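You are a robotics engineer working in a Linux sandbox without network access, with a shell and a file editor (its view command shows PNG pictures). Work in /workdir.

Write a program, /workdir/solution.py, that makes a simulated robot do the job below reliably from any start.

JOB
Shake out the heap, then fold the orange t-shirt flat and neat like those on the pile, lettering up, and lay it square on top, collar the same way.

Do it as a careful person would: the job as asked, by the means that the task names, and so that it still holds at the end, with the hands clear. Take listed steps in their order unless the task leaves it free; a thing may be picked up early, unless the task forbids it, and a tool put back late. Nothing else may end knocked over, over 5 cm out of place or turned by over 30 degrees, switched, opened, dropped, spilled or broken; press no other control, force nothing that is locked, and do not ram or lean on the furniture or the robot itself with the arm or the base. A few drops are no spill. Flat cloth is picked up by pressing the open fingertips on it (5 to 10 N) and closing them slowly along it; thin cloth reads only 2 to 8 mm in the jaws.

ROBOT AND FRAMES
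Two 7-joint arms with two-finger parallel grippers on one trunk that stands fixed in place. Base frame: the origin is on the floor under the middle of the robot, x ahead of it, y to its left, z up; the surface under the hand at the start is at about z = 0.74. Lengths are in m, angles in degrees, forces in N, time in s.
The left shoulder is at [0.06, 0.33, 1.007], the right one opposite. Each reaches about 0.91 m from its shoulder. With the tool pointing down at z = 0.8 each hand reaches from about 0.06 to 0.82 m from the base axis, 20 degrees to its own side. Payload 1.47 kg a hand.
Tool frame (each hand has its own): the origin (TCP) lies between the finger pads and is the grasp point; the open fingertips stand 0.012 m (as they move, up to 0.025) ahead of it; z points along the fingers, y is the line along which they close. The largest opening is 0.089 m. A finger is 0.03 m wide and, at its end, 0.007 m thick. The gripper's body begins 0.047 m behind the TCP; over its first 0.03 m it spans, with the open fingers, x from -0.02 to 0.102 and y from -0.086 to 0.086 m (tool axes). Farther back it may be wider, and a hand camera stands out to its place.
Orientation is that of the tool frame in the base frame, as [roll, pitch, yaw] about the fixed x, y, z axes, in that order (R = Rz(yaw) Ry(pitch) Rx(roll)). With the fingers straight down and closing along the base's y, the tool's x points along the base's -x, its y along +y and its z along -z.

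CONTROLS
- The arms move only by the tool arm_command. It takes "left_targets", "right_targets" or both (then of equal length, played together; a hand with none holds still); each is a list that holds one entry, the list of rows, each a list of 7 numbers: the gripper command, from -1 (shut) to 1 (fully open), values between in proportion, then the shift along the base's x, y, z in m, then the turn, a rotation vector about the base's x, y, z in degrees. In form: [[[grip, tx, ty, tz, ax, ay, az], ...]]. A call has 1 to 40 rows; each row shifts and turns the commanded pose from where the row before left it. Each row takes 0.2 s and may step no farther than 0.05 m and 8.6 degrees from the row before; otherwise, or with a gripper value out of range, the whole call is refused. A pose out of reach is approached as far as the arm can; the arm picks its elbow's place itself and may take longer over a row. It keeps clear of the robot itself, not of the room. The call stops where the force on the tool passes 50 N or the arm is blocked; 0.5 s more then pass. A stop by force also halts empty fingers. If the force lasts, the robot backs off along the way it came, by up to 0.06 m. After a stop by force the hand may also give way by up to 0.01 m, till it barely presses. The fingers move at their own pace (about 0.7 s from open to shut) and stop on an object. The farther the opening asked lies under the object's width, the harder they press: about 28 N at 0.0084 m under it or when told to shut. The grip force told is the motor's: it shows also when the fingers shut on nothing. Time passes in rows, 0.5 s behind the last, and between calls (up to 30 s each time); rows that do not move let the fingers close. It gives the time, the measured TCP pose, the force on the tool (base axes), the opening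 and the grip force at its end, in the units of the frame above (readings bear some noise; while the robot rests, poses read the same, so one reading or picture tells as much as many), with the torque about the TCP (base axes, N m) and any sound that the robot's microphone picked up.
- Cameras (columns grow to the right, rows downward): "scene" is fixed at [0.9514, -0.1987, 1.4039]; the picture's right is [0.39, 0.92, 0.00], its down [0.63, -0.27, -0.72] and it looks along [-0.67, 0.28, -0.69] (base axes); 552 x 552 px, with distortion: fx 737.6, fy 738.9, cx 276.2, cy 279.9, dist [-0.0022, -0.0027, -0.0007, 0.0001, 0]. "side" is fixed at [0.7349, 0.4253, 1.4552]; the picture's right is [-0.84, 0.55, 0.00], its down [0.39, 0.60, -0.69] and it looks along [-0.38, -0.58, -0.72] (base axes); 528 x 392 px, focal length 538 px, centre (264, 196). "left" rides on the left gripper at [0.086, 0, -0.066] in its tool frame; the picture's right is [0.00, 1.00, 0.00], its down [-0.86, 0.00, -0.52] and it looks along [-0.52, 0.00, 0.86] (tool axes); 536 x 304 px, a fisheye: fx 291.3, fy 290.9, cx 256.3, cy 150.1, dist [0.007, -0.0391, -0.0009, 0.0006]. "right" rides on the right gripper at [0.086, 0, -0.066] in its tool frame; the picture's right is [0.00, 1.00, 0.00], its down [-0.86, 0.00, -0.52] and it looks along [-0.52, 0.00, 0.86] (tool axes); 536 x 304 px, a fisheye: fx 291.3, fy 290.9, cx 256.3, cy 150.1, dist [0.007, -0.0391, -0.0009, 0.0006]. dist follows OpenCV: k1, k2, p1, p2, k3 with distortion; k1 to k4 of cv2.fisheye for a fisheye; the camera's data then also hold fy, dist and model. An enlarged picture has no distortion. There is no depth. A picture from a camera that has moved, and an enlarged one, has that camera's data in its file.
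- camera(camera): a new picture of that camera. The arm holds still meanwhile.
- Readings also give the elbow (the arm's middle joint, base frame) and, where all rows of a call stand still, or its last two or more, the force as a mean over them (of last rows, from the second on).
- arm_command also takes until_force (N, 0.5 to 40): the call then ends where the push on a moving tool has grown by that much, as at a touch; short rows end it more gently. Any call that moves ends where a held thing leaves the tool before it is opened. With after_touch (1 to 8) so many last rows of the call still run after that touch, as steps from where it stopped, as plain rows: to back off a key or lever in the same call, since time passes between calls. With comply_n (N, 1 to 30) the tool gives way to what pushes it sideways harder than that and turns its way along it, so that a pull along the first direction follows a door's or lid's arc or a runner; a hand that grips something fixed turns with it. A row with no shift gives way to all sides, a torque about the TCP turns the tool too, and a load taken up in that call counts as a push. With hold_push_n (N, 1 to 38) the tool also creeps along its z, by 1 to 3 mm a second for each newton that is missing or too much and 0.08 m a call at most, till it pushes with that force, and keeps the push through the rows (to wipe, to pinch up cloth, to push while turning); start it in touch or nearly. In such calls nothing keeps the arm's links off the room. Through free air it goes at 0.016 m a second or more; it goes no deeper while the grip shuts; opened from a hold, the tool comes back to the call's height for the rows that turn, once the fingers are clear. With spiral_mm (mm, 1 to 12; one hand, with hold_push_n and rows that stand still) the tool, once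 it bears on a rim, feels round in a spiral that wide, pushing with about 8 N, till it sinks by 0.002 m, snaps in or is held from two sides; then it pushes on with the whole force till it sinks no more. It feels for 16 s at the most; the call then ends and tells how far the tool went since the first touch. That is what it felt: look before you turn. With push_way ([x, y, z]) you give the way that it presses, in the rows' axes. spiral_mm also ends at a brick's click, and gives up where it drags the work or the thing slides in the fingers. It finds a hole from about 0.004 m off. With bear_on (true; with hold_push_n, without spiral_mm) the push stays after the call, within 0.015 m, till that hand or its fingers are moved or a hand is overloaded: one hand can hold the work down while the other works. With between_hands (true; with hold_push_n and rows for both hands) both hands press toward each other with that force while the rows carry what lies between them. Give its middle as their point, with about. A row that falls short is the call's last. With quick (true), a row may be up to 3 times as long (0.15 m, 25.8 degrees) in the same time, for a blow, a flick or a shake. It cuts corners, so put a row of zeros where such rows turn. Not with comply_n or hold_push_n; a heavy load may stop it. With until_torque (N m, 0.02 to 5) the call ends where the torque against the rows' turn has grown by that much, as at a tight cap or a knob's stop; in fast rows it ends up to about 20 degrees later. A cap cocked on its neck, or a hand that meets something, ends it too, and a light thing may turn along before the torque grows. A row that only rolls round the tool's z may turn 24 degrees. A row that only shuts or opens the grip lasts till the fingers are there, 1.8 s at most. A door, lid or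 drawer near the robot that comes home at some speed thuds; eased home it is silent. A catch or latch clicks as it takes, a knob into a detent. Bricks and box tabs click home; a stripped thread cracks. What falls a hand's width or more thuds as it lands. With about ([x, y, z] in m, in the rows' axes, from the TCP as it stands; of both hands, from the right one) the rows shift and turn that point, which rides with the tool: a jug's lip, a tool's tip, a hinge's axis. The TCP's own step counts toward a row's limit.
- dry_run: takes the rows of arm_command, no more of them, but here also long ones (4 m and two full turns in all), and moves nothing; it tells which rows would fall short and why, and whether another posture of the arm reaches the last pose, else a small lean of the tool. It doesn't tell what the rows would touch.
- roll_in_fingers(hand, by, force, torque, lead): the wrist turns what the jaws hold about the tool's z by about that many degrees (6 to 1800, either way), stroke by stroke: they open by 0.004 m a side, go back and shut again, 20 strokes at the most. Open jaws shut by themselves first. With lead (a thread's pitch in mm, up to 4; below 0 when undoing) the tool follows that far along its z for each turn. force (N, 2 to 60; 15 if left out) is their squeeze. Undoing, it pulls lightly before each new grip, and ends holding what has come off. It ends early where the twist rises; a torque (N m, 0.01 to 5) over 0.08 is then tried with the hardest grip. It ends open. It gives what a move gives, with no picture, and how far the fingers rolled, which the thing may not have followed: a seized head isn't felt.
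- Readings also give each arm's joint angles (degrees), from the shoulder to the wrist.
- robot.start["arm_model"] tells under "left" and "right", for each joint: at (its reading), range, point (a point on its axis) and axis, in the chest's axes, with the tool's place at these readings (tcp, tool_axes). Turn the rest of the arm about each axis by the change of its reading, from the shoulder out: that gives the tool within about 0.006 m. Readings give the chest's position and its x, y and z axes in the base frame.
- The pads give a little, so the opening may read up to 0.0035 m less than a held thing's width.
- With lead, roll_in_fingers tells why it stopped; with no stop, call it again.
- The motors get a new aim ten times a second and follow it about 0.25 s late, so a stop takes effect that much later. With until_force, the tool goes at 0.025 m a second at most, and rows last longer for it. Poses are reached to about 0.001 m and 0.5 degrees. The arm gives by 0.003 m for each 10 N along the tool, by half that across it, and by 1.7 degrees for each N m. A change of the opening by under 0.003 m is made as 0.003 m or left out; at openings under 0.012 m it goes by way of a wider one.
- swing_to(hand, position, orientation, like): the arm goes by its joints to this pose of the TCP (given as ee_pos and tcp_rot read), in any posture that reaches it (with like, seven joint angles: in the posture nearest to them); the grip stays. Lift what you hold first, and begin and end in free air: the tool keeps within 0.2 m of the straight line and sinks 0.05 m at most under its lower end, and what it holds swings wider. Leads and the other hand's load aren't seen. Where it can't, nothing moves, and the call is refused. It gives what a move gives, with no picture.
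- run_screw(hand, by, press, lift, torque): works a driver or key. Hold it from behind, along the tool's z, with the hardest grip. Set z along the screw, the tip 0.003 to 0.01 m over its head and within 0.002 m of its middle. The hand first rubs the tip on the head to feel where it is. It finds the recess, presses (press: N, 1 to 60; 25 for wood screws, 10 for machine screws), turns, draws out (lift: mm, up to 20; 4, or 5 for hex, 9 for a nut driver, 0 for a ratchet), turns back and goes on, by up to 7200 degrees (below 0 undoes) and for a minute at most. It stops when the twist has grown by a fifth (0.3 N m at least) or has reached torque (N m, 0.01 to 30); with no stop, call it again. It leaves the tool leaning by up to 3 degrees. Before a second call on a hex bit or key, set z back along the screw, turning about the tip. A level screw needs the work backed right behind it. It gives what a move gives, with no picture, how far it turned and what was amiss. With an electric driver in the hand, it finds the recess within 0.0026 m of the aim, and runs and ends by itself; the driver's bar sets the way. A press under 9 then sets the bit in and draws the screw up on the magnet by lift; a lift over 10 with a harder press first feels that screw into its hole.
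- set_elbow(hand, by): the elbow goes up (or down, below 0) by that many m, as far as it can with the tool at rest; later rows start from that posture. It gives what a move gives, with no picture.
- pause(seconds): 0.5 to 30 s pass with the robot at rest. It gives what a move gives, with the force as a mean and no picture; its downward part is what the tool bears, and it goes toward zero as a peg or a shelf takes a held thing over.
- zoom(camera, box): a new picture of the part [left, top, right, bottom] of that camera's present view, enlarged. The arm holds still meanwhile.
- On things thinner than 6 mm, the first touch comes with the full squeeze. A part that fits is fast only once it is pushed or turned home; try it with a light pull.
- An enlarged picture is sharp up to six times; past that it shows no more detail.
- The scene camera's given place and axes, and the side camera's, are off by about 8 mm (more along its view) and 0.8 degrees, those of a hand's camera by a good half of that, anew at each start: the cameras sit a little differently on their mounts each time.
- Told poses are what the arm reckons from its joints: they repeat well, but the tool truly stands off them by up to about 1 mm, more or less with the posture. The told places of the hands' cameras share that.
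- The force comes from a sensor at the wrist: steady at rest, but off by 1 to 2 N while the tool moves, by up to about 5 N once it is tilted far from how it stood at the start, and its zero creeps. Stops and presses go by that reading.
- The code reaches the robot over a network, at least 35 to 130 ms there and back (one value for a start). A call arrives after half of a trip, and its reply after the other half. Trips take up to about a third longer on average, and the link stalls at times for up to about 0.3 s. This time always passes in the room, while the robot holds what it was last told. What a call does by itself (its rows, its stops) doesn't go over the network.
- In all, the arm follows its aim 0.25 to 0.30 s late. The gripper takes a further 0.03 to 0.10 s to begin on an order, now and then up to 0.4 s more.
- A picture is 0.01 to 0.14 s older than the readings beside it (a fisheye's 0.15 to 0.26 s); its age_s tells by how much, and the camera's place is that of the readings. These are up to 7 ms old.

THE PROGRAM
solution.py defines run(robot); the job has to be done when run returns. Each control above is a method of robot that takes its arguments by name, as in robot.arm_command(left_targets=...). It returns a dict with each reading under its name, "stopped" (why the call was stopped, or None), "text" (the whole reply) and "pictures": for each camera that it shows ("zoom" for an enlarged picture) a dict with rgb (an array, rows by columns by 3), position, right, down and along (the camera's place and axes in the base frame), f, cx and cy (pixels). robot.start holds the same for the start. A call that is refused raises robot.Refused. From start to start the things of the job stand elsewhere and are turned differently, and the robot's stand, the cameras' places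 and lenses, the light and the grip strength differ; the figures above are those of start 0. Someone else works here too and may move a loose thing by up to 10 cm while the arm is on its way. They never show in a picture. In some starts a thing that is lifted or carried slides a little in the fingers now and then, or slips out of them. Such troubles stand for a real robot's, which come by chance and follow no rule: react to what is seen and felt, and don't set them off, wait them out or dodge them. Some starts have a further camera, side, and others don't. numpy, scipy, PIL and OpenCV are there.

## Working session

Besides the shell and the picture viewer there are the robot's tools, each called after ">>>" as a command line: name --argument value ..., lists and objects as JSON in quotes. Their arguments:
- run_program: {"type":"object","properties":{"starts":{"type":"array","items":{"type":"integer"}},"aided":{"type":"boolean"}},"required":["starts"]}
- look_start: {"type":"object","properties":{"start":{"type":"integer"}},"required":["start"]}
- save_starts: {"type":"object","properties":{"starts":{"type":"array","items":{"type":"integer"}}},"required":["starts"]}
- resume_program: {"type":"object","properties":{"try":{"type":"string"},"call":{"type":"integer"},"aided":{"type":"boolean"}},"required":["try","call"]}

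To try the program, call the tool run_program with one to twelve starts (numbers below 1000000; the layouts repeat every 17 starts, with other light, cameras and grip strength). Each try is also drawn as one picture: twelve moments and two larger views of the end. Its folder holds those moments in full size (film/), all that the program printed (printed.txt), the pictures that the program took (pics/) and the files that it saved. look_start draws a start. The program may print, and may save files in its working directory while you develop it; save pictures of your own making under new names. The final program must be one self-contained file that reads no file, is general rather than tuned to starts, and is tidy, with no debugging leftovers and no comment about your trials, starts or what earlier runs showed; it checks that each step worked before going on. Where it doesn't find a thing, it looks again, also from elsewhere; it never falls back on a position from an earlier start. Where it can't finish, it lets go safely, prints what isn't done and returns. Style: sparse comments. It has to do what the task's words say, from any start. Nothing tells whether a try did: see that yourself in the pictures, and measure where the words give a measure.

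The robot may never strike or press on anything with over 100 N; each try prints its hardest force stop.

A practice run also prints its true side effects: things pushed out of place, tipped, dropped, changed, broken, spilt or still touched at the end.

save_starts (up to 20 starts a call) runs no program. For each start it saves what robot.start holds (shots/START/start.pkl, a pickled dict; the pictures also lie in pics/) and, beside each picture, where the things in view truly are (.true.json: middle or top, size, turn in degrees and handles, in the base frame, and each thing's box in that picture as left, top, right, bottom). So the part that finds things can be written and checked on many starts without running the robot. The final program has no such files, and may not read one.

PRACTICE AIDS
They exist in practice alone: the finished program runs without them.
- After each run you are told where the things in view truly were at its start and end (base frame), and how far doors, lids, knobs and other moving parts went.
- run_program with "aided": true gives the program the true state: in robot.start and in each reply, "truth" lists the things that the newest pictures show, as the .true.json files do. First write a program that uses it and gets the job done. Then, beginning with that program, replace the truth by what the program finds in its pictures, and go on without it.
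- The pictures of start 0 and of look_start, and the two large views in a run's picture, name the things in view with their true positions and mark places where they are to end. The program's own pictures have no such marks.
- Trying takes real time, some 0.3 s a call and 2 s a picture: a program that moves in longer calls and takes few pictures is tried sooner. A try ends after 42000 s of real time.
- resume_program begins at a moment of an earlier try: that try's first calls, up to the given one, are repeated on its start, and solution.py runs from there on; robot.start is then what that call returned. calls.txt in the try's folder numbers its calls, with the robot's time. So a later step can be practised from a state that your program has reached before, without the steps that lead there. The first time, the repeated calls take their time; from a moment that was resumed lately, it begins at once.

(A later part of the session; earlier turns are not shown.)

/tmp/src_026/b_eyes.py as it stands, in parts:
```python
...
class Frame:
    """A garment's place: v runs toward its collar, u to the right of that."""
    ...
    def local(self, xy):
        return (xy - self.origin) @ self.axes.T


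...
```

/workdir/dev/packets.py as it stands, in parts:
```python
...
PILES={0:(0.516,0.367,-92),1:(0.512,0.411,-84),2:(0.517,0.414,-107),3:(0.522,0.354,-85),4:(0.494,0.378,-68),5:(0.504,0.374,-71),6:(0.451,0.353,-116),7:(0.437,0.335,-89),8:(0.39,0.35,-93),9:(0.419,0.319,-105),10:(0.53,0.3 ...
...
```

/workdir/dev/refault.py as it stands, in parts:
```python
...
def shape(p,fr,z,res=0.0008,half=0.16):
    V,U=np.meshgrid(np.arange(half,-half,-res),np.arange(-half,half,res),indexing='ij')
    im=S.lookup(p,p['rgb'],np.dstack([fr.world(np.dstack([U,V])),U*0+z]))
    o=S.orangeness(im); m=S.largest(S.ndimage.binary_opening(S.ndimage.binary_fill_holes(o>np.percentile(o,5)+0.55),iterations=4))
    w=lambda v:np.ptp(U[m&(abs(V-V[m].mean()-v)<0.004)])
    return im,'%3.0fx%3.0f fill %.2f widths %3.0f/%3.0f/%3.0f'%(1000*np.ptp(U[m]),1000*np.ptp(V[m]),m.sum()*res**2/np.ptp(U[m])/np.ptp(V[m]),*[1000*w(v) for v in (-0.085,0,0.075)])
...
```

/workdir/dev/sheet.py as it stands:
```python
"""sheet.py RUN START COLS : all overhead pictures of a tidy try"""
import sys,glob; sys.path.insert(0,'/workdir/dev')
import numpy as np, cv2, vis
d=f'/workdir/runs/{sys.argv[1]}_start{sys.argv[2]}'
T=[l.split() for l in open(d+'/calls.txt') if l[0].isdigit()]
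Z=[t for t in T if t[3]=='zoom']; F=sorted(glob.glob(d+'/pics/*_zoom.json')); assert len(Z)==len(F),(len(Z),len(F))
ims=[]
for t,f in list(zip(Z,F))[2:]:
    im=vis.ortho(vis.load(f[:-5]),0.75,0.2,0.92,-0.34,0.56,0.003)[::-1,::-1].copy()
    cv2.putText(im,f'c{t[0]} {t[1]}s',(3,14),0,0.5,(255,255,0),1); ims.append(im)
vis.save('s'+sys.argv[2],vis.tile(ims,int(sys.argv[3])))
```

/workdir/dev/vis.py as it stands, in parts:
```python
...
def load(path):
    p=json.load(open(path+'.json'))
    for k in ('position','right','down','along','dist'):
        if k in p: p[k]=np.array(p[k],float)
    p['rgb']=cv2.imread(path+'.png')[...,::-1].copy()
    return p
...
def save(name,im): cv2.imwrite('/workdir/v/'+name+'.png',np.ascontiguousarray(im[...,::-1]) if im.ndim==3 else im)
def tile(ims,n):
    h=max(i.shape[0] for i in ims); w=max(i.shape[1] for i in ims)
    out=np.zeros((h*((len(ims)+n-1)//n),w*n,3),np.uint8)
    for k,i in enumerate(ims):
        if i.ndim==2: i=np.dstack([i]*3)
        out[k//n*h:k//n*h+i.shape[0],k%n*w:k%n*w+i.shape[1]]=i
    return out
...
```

>>> run_program --starts '[112,113,114,115,116,117,118,119,120,121,122,123]'

```text
start 112: the program ran to its end; ended at 264 s after 105 calls; force stops 0; side effects: none; picture: runs/026_start112/film.png
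truly, at the start (base frame, m): orange t-shirt middle [0.559, 0.04, 0.775], its own corners (two of the hem, then the upper outer ends) [[0.64, 0.036, 0.742], [0.564, 0.017, 0.741], [0.542, 0.138, 0.741], [0.62, -0.033, 0.743]], the middle of its top edge [0.468, 0.093, 0.741], 17% lying open; folded orange t-shirt middle [0.53, 0.368, 0.771], turned -96.0 degrees; folded orange t-shirt middle [0.536, 0.364, 0.75], turned -97.0 degrees
truly, at the end (base frame, m): orange t-shirt middle [0.523, 0.371, 0.797], its own corners (two of the hem, then the upper outer ends) [[0.622, 0.387, 0.792], [0.62, 0.288, 0.789], [0.57, 0.422, 0.811], [0.57, 0.33, 0.796]], the middle of its top edge [0.643, 0.362, 0.783], 26% lying open
The shirt lies folded on the pile.

start 113: the program ran to its end; ended at 236 s after 86 calls; force stops 0; side effects: none; picture: runs/026_start113/film.png
truly, at the start (base frame, m): orange t-shirt middle [0.527, 0.01, 0.775], its own corners (two of the hem, then the upper outer ends) [[0.446, 0.015, 0.742], [0.522, 0.033, 0.741], [0.544, -0.088, 0.741], [0.466, 0.083, 0.743]], the middle of its top edge [0.618, -0.043, 0.741], 17% lying open; folded orange t-shirt middle [0.435, 0.34, 0.771], turned -78.0 degrees; folded orange t-shirt middle [0.443, 0.349, 0.75], turned -79.0 degrees
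truly, at the end (base frame, m): orange t-shirt middle [0.428, 0.338, 0.796], its own corners (two of the hem, then the upper outer ends) [[0.535, 0.392, 0.789], [0.568, 0.303, 0.794], [0.452, 0.394, 0.804], [0.48, 0.328, 0.792]], the middle of its top edge [0.547, 0.362, 0.788], 27% lying open
The shirt lies folded on the pile.

start 114: the program ran to its end; ended at 235 s after 89 calls; force stops 0; side effects: none; picture: runs/026_start114/film.png
truly, at the start (base frame, m): orange t-shirt middle [0.559, 0.04, 0.775], its own corners (two of the hem, then the upper outer ends) [[0.64, 0.036, 0.742], [0.564, 0.017, 0.741], [0.542, 0.138, 0.741], [0.62, -0.033, 0.743]], the middle of its top edge [0.468, 0.093, 0.741], 17% lying open; folded orange t-shirt middle [0.456, 0.394, 0.771], turned -95.0 degrees; folded orange t-shirt middle [0.462, 0.391, 0.75], turned -96.0 degrees
truly, at the end (base frame, m): orange t-shirt middle [0.442, 0.391, 0.798], its own corners (two of the hem, then the upper outer ends) [[0.541, 0.407, 0.789], [0.505, 0.344, 0.802], [0.485, 0.45, 0.812], [0.507, 0.38, 0.793]], the middle of its top edge [0.561, 0.379, 0.783], 25% lying open
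The shirt lies folded on the pile.

start 115: the program ran to its end; ended at 394 s after 162 calls; force stops 0; side effects: none; picture: runs/026_start115/film.png
truly, at the start (base frame, m): orange t-shirt middle [0.558, 0.062, 0.777], its own corners (two of the hem, then the upper outer ends) [[0.546, 0.13, 0.742], [0.576, 0.085, 0.742], [0.568, -0.048, 0.741], [0.495, 0.076, 0.745]], the middle of its top edge [0.551, 0.028, 0.798], 17% lying open; folded orange t-shirt middle [0.473, 0.382, 0.771], turned -88.0 degrees; folded orange t-shirt middle [0.481, 0.385, 0.75], turned -89.0 degrees
truly, at the end (base frame, m): orange t-shirt middle [0.465, 0.38, 0.799], its own corners (two of the hem, then the upper outer ends) [[0.547, 0.451, 0.783], [0.541, 0.343, 0.804], [0.505, 0.434, 0.815], [0.523, 0.407, 0.799]], the middle of its top edge [0.58, 0.378, 0.784], 25% lying open
The shirt lies folded on the pile.

start 116: the program ran to its end; ended at 523 s after 200 calls; force stops 0; side effects: none; picture: runs/026_start116/film.png
truly, at the start (base frame, m): orange t-shirt middle [0.527, 0.01, 0.775], its own corners (two of the hem, then the upper outer ends) [[0.446, 0.015, 0.742], [0.522, 0.033, 0.741], [0.544, -0.088, 0.741], [0.466, 0.083, 0.743]], the middle of its top edge [0.618, -0.043, 0.741], 17% lying open; folded orange t-shirt middle [0.428, 0.335, 0.771], turned -94.0 degrees; folded orange t-shirt middle [0.434, 0.333, 0.75], turned -95.0 degrees
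truly, at the end (base frame, m): orange t-shirt middle [0.423, 0.334, 0.797], its own corners (two of the hem, then the upper outer ends) [[0.501, 0.382, 0.806], [0.51, 0.304, 0.787], [0.474, 0.369, 0.807], [0.475, 0.286, 0.804]], the middle of its top edge [0.544, 0.33, 0.782], 27% lying open
The shirt lies folded on the pile.

start 117: the program ran to its end; ended at 224 s after 89 calls; force stops 0; side effects: none; picture: runs/026_start117/film.png
truly, at the start (base frame, m): orange t-shirt middle [0.559, 0.04, 0.775], its own corners (two of the hem, then the upper outer ends) [[0.64, 0.036, 0.742], [0.564, 0.017, 0.741], [0.542, 0.138, 0.741], [0.62, -0.033, 0.743]], the middle of its top edge [0.468, 0.093, 0.741], 17% lying open; folded orange t-shirt middle [0.449, 0.393, 0.771], turned -82.0 degrees; folded orange t-shirt middle [0.458, 0.401, 0.75], turned -84.0 degrees
truly, at the end (base frame, m): orange t-shirt middle [0.436, 0.395, 0.796], its own corners (two of the hem, then the upper outer ends) [[0.539, 0.437, 0.791], [0.543, 0.35, 0.789], [0.47, 0.456, 0.799], [0.479, 0.374, 0.791]], the middle of its top edge [0.561, 0.411, 0.783], 27% lying open
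The shirt lies folded on the pile.

start 118: the program ran to its end; ended at 372 s after 147 calls; force stops 0; side effects: none; picture: runs/026_start118/film.png
truly, at the start (base frame, m): orange t-shirt middle [0.558, 0.062, 0.777], its own corners (two of the hem, then the upper outer ends) [[0.546, 0.13, 0.742], [0.576, 0.085, 0.742], [0.568, -0.048, 0.741], [0.495, 0.076, 0.745]], the middle of its top edge [0.551, 0.028, 0.798], 17% lying open; folded orange t-shirt middle [0.464, 0.328, 0.771], turned -98.0 degrees; folded orange t-shirt middle [0.47, 0.322, 0.75], turned -100.0 degrees
truly, at the end (base frame, m): orange t-shirt middle [0.453, 0.326, 0.798], its own corners (two of the hem, then the upper outer ends) [[0.552, 0.347, 0.786], [0.56, 0.25, 0.789], [0.506, 0.367, 0.809], [0.501, 0.31, 0.804]], the middle of its top edge [0.562, 0.295, 0.783], 26% lying open
The shirt lies folded on the pile.

start 119: the program ran to its end; ended at 290 s after 117 calls; force stops 0; side effects: none; picture: runs/026_start119/film.png
truly, at the start (base frame, m): orange t-shirt middle [0.559, 0.04, 0.775], its own corners (two of the hem, then the upper outer ends) [[0.64, 0.036, 0.742], [0.564, 0.017, 0.741], [0.542, 0.138, 0.741], [0.62, -0.033, 0.743]], the middle of its top edge [0.468, 0.093, 0.741], 17% lying open; folded orange t-shirt middle [0.516, 0.367, 0.771], turned -92.0 degrees
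truly, at the end (base frame, m): orange t-shirt middle [0.506, 0.367, 0.797], its own corners (two of the hem, then the upper outer ends) [[0.602, 0.402, 0.79], [0.608, 0.325, 0.793], [0.557, 0.411, 0.81], [0.548, 0.34, 0.807]], the middle of its top edge [0.627, 0.36, 0.784], 27% lying open
The shirt lies folded on the pile.

start 120: the program ran to its end; ended at 254 s after 105 calls; force stops 0; side effects: none; picture: runs/026_start120/film.png
truly, at the start (base frame, m): orange t-shirt middle [0.559, 0.04, 0.775], its own corners (two of the hem, then the upper outer ends) [[0.64, 0.036, 0.742], [0.564, 0.017, 0.741], [0.542, 0.138, 0.741], [0.62, -0.033, 0.743]], the middle of its top edge [0.468, 0.093, 0.741], 17% lying open; folded orange t-shirt middle [0.512, 0.412, 0.771], turned -84.0 degrees; folded orange t-shirt middle [0.522, 0.418, 0.75], turned -85.0 degrees
truly, at the end (base frame, m): orange t-shirt middle [0.502, 0.407, 0.797], its own corners (two of the hem, then the upper outer ends) [[0.598, 0.454, 0.79], [0.616, 0.368, 0.789], [0.559, 0.458, 0.806], [0.553, 0.382, 0.805]], the middle of its top edge [0.624, 0.408, 0.784], 27% lying open
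The shirt lies folded on the pile.

start 121: the program ran to its end; ended at 220 s after 87 calls; force stops 0; side effects: none; picture: runs/026_start121/film.png
truly, at the start (base frame, m): orange t-shirt middle [0.559, 0.04, 0.775], its own corners (two of the hem, then the upper outer ends) [[0.64, 0.036, 0.742], [0.564, 0.017, 0.741], [0.542, 0.138, 0.741], [0.62, -0.033, 0.743]], the middle of its top edge [0.468, 0.093, 0.741], 17% lying open; folded orange t-shirt middle [0.517, 0.414, 0.771], turned -107.0 degrees; folded orange t-shirt middle [0.523, 0.411, 0.75], turned -108.0 degrees
truly, at the end (base frame, m): orange t-shirt middle [0.512, 0.42, 0.799], its own corners (two of the hem, then the upper outer ends) [[0.603, 0.441, 0.787], [0.59, 0.349, 0.792], [0.572, 0.448, 0.816], [0.562, 0.38, 0.801]], the middle of its top edge [0.619, 0.388, 0.785], 26% lying open
The shirt lies folded on the pile.

start 122: the program ran to its end; ended at 163 s after 71 calls; force stops 0; side effects: none; picture: runs/026_start122/film.png
truly, at the start (base frame, m): orange t-shirt middle [0.559, 0.04, 0.775], its own corners (two of the hem, then the upper outer ends) [[0.64, 0.035, 0.742], [0.564, 0.017, 0.741], [0.542, 0.138, 0.741], [0.62, -0.033, 0.743]], the middle of its top edge [0.468, 0.093, 0.741], 17% lying open; folded orange t-shirt middle [0.522, 0.354, 0.771], turned -85.0 degrees; folded orange t-shirt middle [0.532, 0.36, 0.75], turned -87.0 degrees
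truly, at the end (base frame, m): orange t-shirt middle [0.508, 0.358, 0.798], its own corners (two of the hem, then the upper outer ends) [[0.599, 0.393, 0.786], [0.57, 0.297, 0.788], [0.56, 0.391, 0.805], [0.533, 0.334, 0.796]], the middle of its top edge [0.636, 0.369, 0.783], 28% lying open
The shirt lies folded on the pile.

start 123: the program ran to its end; ended at 221 s after 87 calls; force stops 0; side effects: none; picture: runs/026_start123/film.png
truly, at the start (base frame, m): orange t-shirt middle [0.559, 0.04, 0.775], its own corners (two of the hem, then the upper outer ends) [[0.64, 0.035, 0.742], [0.564, 0.017, 0.741], [0.542, 0.138, 0.741], [0.62, -0.033, 0.743]], the middle of its top edge [0.468, 0.093, 0.741], 17% lying open; folded orange t-shirt middle [0.494, 0.378, 0.771], turned -68.0 degrees; folded orange t-shirt middle [0.501, 0.383, 0.75], turned -69.0 degrees
truly, at the end (base frame, m): orange t-shirt middle [0.482, 0.377, 0.798], its own corners (two of the hem, then the upper outer ends) [[0.561, 0.44, 0.792], [0.581, 0.385, 0.789], [0.517, 0.427, 0.807], [0.537, 0.363, 0.806]], the middle of its top edge [0.596, 0.427, 0.783], 27% lying open
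The shirt lies folded on the pile.
```

```bash
cd /workdir; python3 dev/refault.py 026 $(seq 112 123); cp v/t.png v/rej026.png; python3 dev/final.py 026 4 $(seq 112 123); for n in $(seq 112 123); do echo $n pauses: $(grep pause runs/026_start$n/calls.txt | awk '{print "c"$1"@"$2}'); done
python3 - <<'E'
import sys; sys.path.insert(0,'/workdir/dev'); sys.path.insert(0,'/workdir')
import numpy as np, solution as S
from packets import PILES
E={112:([0.523,0.371],[0.643,0.362]),113:([0.428,0.338],[0.547,0.362]),114:([0.442,0.391],[0.561,0.379]),115:([0.465,0.38],[0.58,0.378]),116:([0.423,0.334],[0.544,0.33]),117:([0.436,0.395],[0.561,0.411]),118:([0.453,0.326],[0.562,0.295]),119:([0.506,0.367],[0.627,0.36]),120:([0.502,0.407],[0.624,0.408]),121:([0.512,0.42],[0.619,0.388]),122:([0.508,0.358],[0.636,0.369]),123:([0.482,0.377],[0.596,0.427])}
for n,(c,neck) in E.items():
    x,y,a=PILES[n%17]; fr=S.Frame([x,y],a+90); L=lambda p:np.round(fr.local(np.array(p))*1000).astype(int).tolist()
    print(n,'true centre',L(c),'true neck',L(neck))
E
for n in 115 116 118 119; do python3 dev/sheet.py 026 $n 6; done
```

```text
112 261.8 kept     [ 0.24 -0.38  0.6   0.63  0.37  0.69] 211x247 fill 0.89 widths 182/205/210 | pile 209x233 fill 0.92 widths 187/204/206
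113 233.9 kept     [ 0.35 -0.33  0.23  0.29  0.22  0.59] 210x255 fill 0.90 widths 189/205/210 | pile 211x234 fill 0.92 widths 190/206/208
114 232.5 kept     [ 0.27 -0.71  0.02  0.2   0.28  0.58] 206x249 fill 0.90 widths 188/199/206 | pile 210x234 fill 0.92 widths 189/205/207
115 166.0 REJECTED [0.73 0.9  1.22 0.72 0.29 0.79] 226x244 fill 0.89 widths 200/219/220 | pile 210x234 fill 0.92 widths 190/206/207
115 390.4 kept     [ 0.2  -0.75  0.08  0.4   0.38  0.8 ] 206x246 fill 0.90 widths 185/199/206 | pile 210x234 fill 0.92 widths 189/206/208
116 521.6 kept     [ 0.26 -0.66  0.19  0.1   1.24  0.48] 209x254 fill 0.89 widths 189/198/205 | pile 208x233 fill 0.93 widths 188/204/206
117 221.5 kept     [ 0.34 -0.66  0.37  0.24  0.25  0.58] 207x253 fill 0.92 widths 194/204/206 | pile 211x236 fill 0.93 widths 191/207/210
118 157.9 REJECTED [ 0.19 -0.36  0.38  0.42  1.19  0.53] 211x249 fill 0.88 widths 185/202/208 | pile 208x233 fill 0.93 widths 190/205/206
118 370.5 kept     [ 0.29 -0.75  0.58  0.04  0.63  0.58] 206x249 fill 0.90 widths 187/202/206 | pile 208x232 fill 0.93 widths 188/204/206
119 288.0 kept     [ 0.29 -0.25  0.11  0.5   0.03  0.45] 211x254 fill 0.91 widths 198/210/209 | pile 210x235 fill 0.92 widths 190/206/208
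120 251.7 kept     [0.65 0.25 0.4  0.06 0.76 0.58] 218x253 fill 0.87 widths 183/206/218 | pile 209x234 fill 0.92 widths 190/206/207
121 217.5 kept     [0.53 0.13 0.28 0.76 0.22 0.52] 218x243 fill 0.88 widths 185/206/216 | pile 210x235 fill 0.92 widths 189/206/207
122 160.4 kept     [ 0.33 -0.32  0.44  0.57  0.29  0.75] 212x255 fill 0.89 widths 189/204/211 | pile 206x231 fill 0.93 widths 188/203/205
123 218.8 kept     [ 0.01 -0.82  0.57  0.53  0.02  0.5 ] 206x246 fill 0.91 widths 191/203/202 | pile 206x230 fill 0.92 widths 186/202/204
112 pile L R back front [-103.  106. -114.  118.] end [-110.  101. -120.  127.] outward [ 7. -5.  6.  9.]
113 pile L R back front [-105.  106. -116.  118.] end [-102.  109. -124.  131.] outward [-3.  2.  8. 13.]
114 pile L R back front [-106.  104. -115.  118.] end [-102.  104. -124.  125.] outward [-3.  0.  9.  6.]
115 pile L R back front [-107.  103. -117.  118.] end [-104.  102. -124.  122.] outward [-3. -1.  7.  5.]
116 pile L R back front [-110.   98. -111.  122.] end [-110.   98. -121.  134.] outward [ 1.  0. 10. 12.]
117 pile L R back front [ -99.  112. -113.  123.] end [ -99.  108. -122.  131.] outward [-0. -4.  9.  8.]
118 pile L R back front [ -98.  110. -114.  118.] end [ -95.  111. -124.  125.] outward [-2.  1. 10.  6.]
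119 pile L R back front [-111.   98. -120.  115.] end [-112.   99. -129.  126.] outward [ 1.  1.  9. 10.]
120 pile L R back front [-101.  108. -124.  110.] end [ -98.  120. -133.  120.] outward [-2. 12.  9. 10.]
121 pile L R back front [-106.  103. -117.  118.] end [-118.  101. -121.  122.] outward [11. -2.  4.  4.]
122 pile L R back front [-104.  102. -114.  117.] end [-110.  102. -126.  130.] outward [ 6. -1. 11. 13.]
123 pile L R back front [-110.   96. -119.  111.] end [-112.   94. -127.  118.] outward [ 2. -2.  8.  7.]
112 pauses:
113 pauses:
114 pauses:
115 pauses: c68@167.4
116 pauses:
117 pauses:
118 pauses: c61@159.3
119 pauses: c37@85.2
120 pauses:
121 pauses:
122 pauses:
123 pauses:
112 true centre [-2, -7] true neck [-6, 113]
113 true centre [1, -7] true neck [2, 114]
114 true centre [4, -14] true neck [6, 106]
115 true centre [2, -8] true neck [8, 107]
116 true centre [1, -5] true neck [-3, 116]
117 true centre [-4, -13] true neck [-2, 113]
118 true centre [4, -11] true neck [19, 102]
119 true centre [0, -10] true neck [3, 111]
120 true centre [3, -10] true neck [15, 111]
121 true centre [-4, -7] true neck [-5, 105]
122 true centre [-5, -14] true neck [-5, 115]
123 true centre [-4, -12] true neck [-7, 113]
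```

View /workdir/v/t.png

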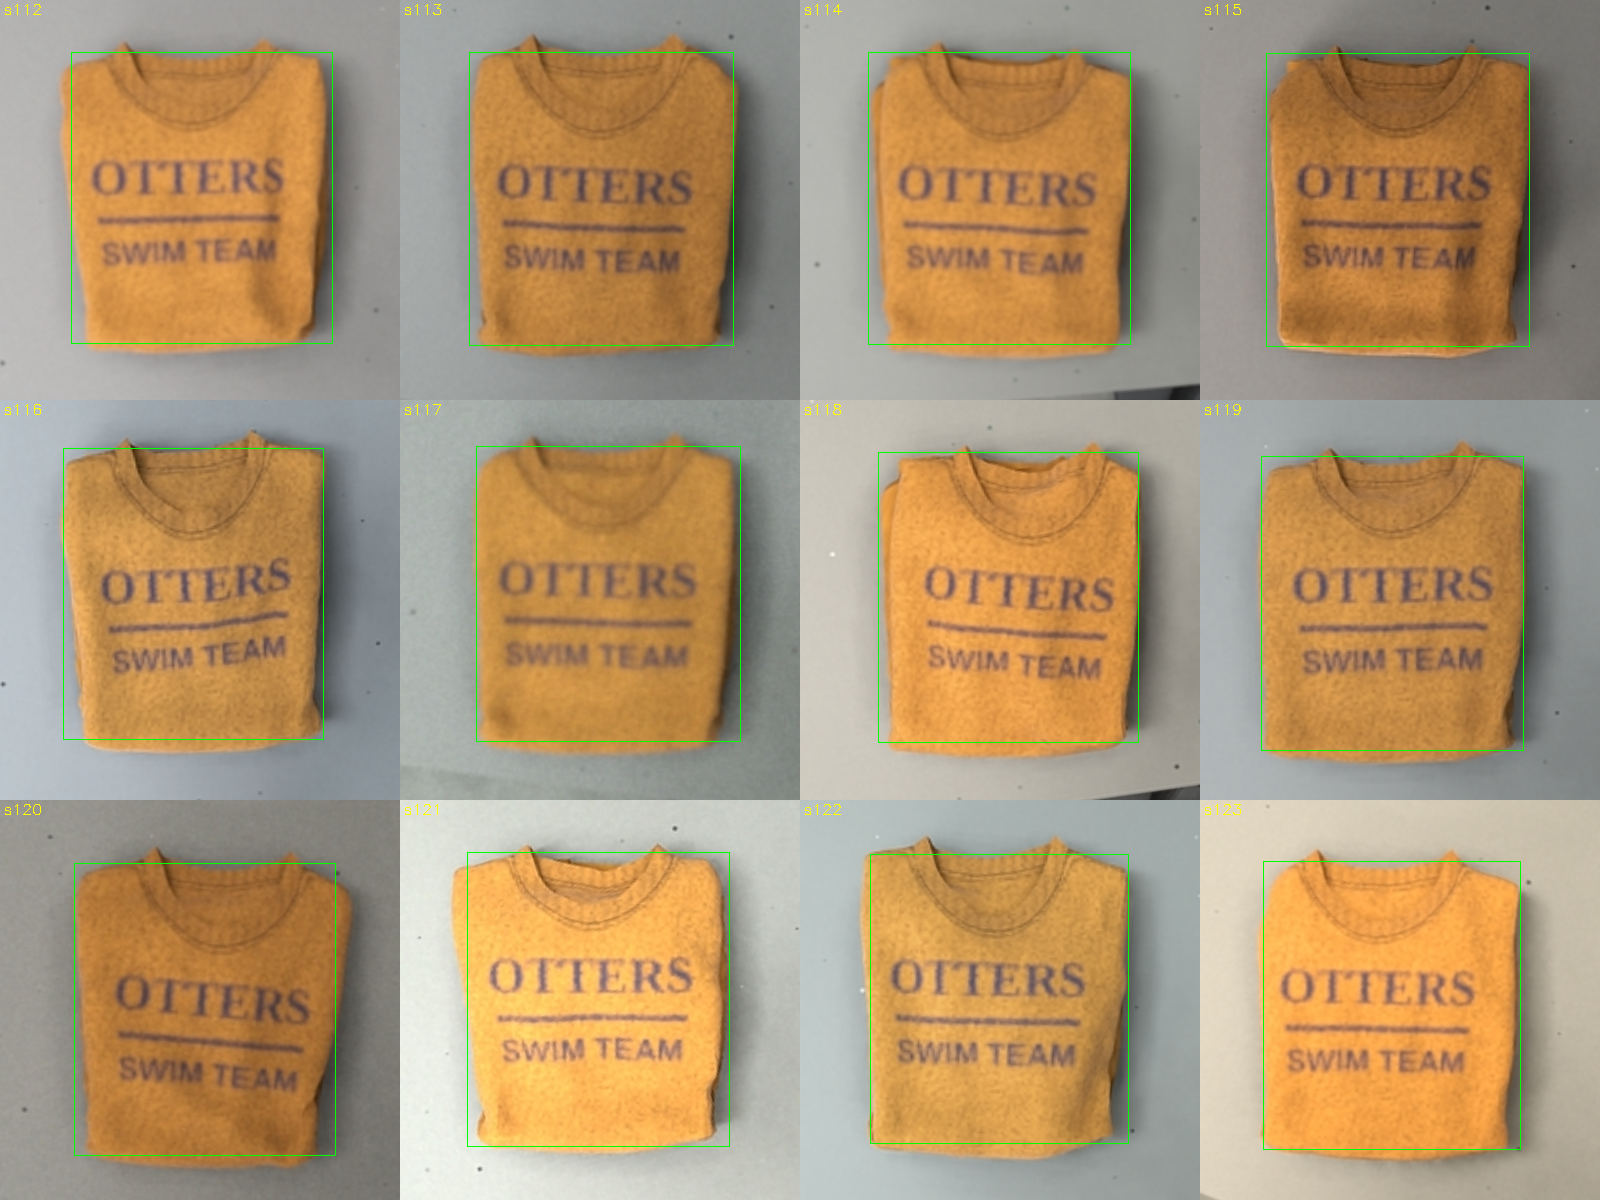

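```bash
cd /workdir; sed -n '28,42p' runs/026_start119/calls.txt | tr '\n' ';'; echo; python3 - <<'E'
import sys,glob; sys.path.insert(0,'/workdir/dev')
import numpy as np, cv2, vis
d='/workdir/runs/026_start119'
T=[t for t in (l.split() for l in open(d+'/calls.txt') if l[0].isdigit()) if t[3] in('zoom','camera')]
F=[f for f in sorted(glob.glob(d+'/pics/*.json')) if not f.split('/')[-1].startswith('000')]
print(len(T),len(F)); ims=[]
for t,f in zip(T,F):
    if 45<float(t[1])<125:
        p=vis.load(f[:-5]); im=p['rgb']; im=cv2.resize(im,None,fx=304/im.shape[0],fy=304/im.shape[0]); cv2.putText(im,f'c{t[0]} {t[1]}s {f.split("_")[-1][:-5]}',(3,14),0,0.5,(255,255,0),1); ims.append(im)
vis.save('p119',vis.tile(ims,3))
E
```

```text
28 56.3 s arm_command;29 63.9 s arm_command;30 66.7 s arm_command;31 68.6 s arm_command;32 68.7 s zoom;33 68.8 s camera;34 71.9 s arm_command;35 80.4 s arm_command;36 83.8 s arm_command;37 85.2 s pause;38 88.5 s arm_command;39 91.2 s arm_command;40 91.3 s zoom;41 91.5 s camera;42 94.7 s arm_command;
33 33
```

View /workdir/v/p119.png

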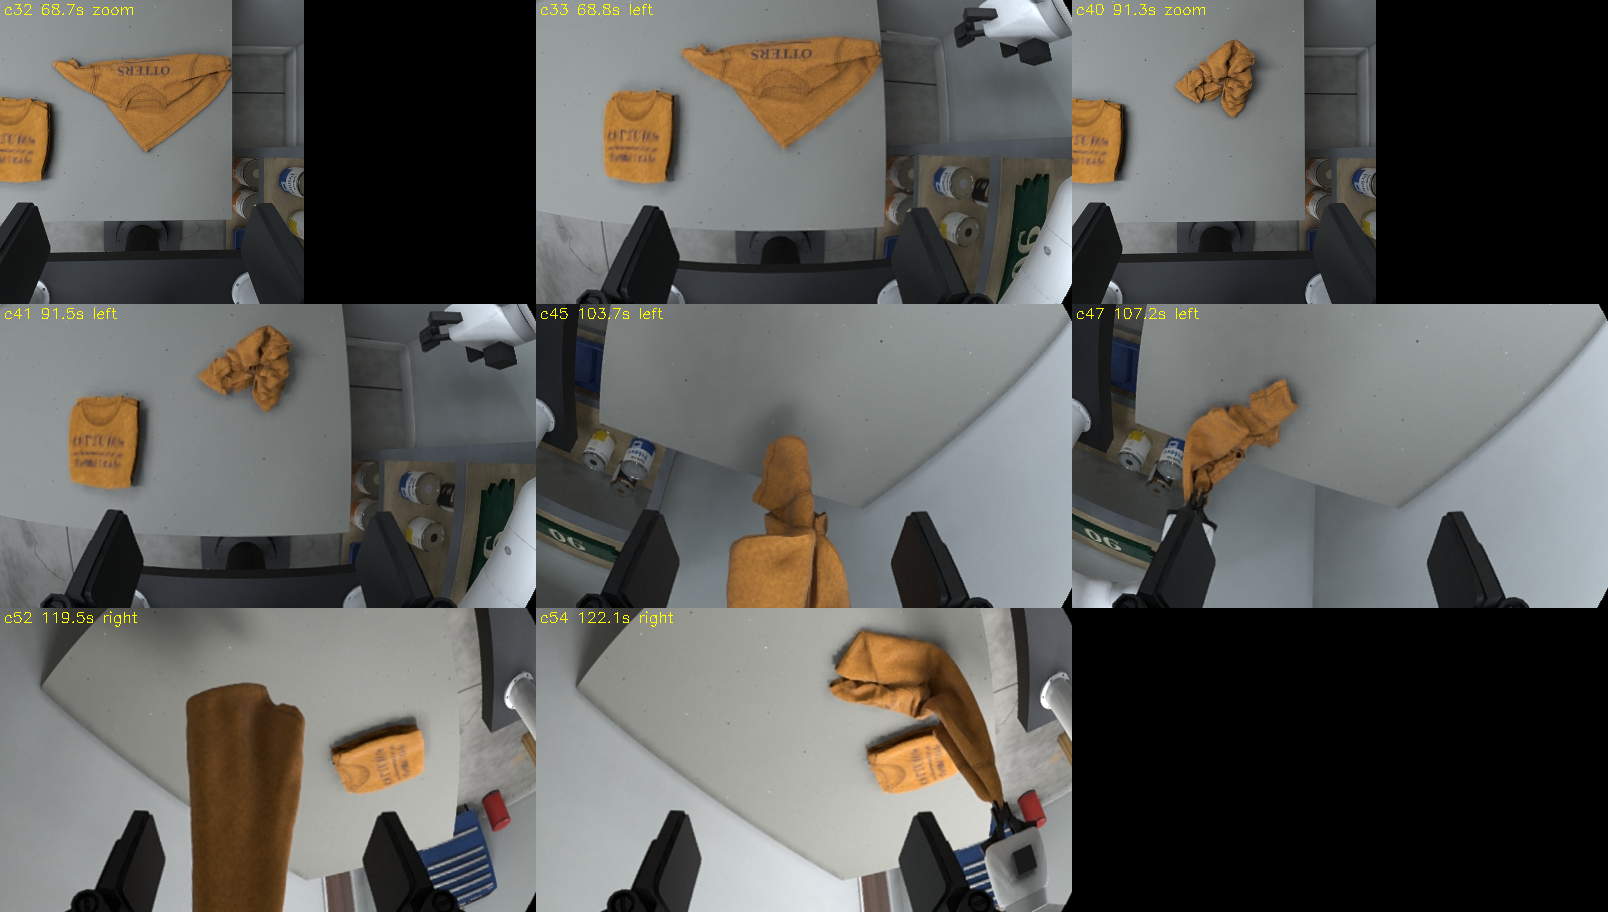

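View /workdir/v/s116.png

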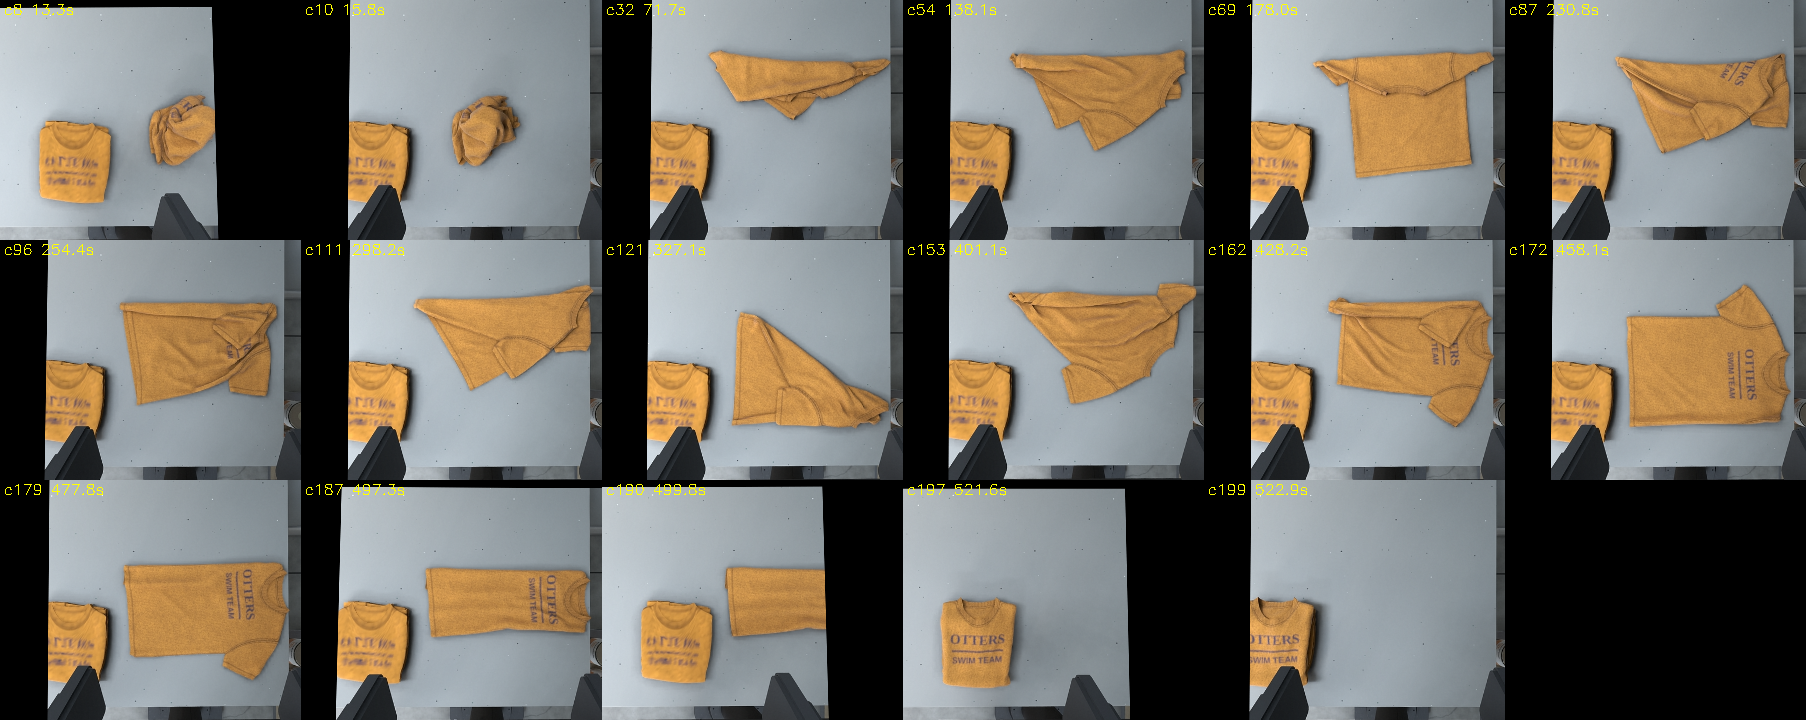

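View /workdir/v/rej026.png

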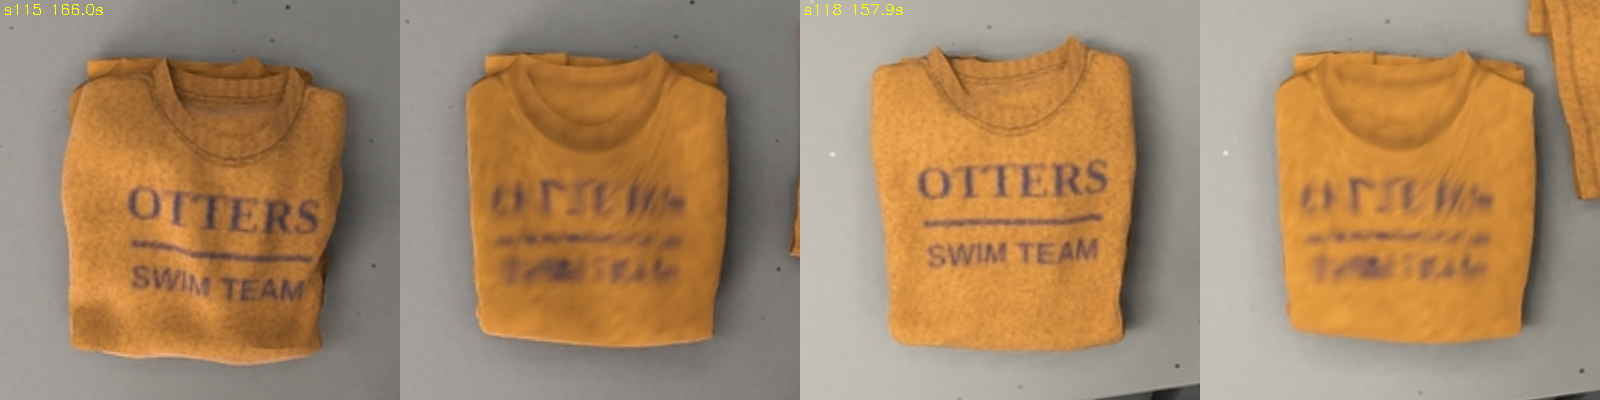

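```bash
cd /workdir; cmp solution.py runs/026_start123/solution.py && echo "identical to the tried program"; grep -n -E "^import|^from" solution.py; grep -n -E "#|print\(" solution.py; grep -c -i -E "truth|pickle|\bopen\(" solution.py
```

```text
identical to the tried program
2:import contextlib
4:import cv2
5:import numpy as np
6:from scipy import ndimage
7:from scipy.spatial.transform import Rotation
280:# The flat shirt: u across from its middle, v up from its hem.
1004:        hold.middle[0] = max(hold.middle[0], 0.565)  # any nearer, the right wrist would straighten on the way
1099:        print("The shirt lies folded on the pile.")
1103:    print(f"Not done: the shirt is not neatly folded on the pile ({complaint or 'time is up'}).")
0
```

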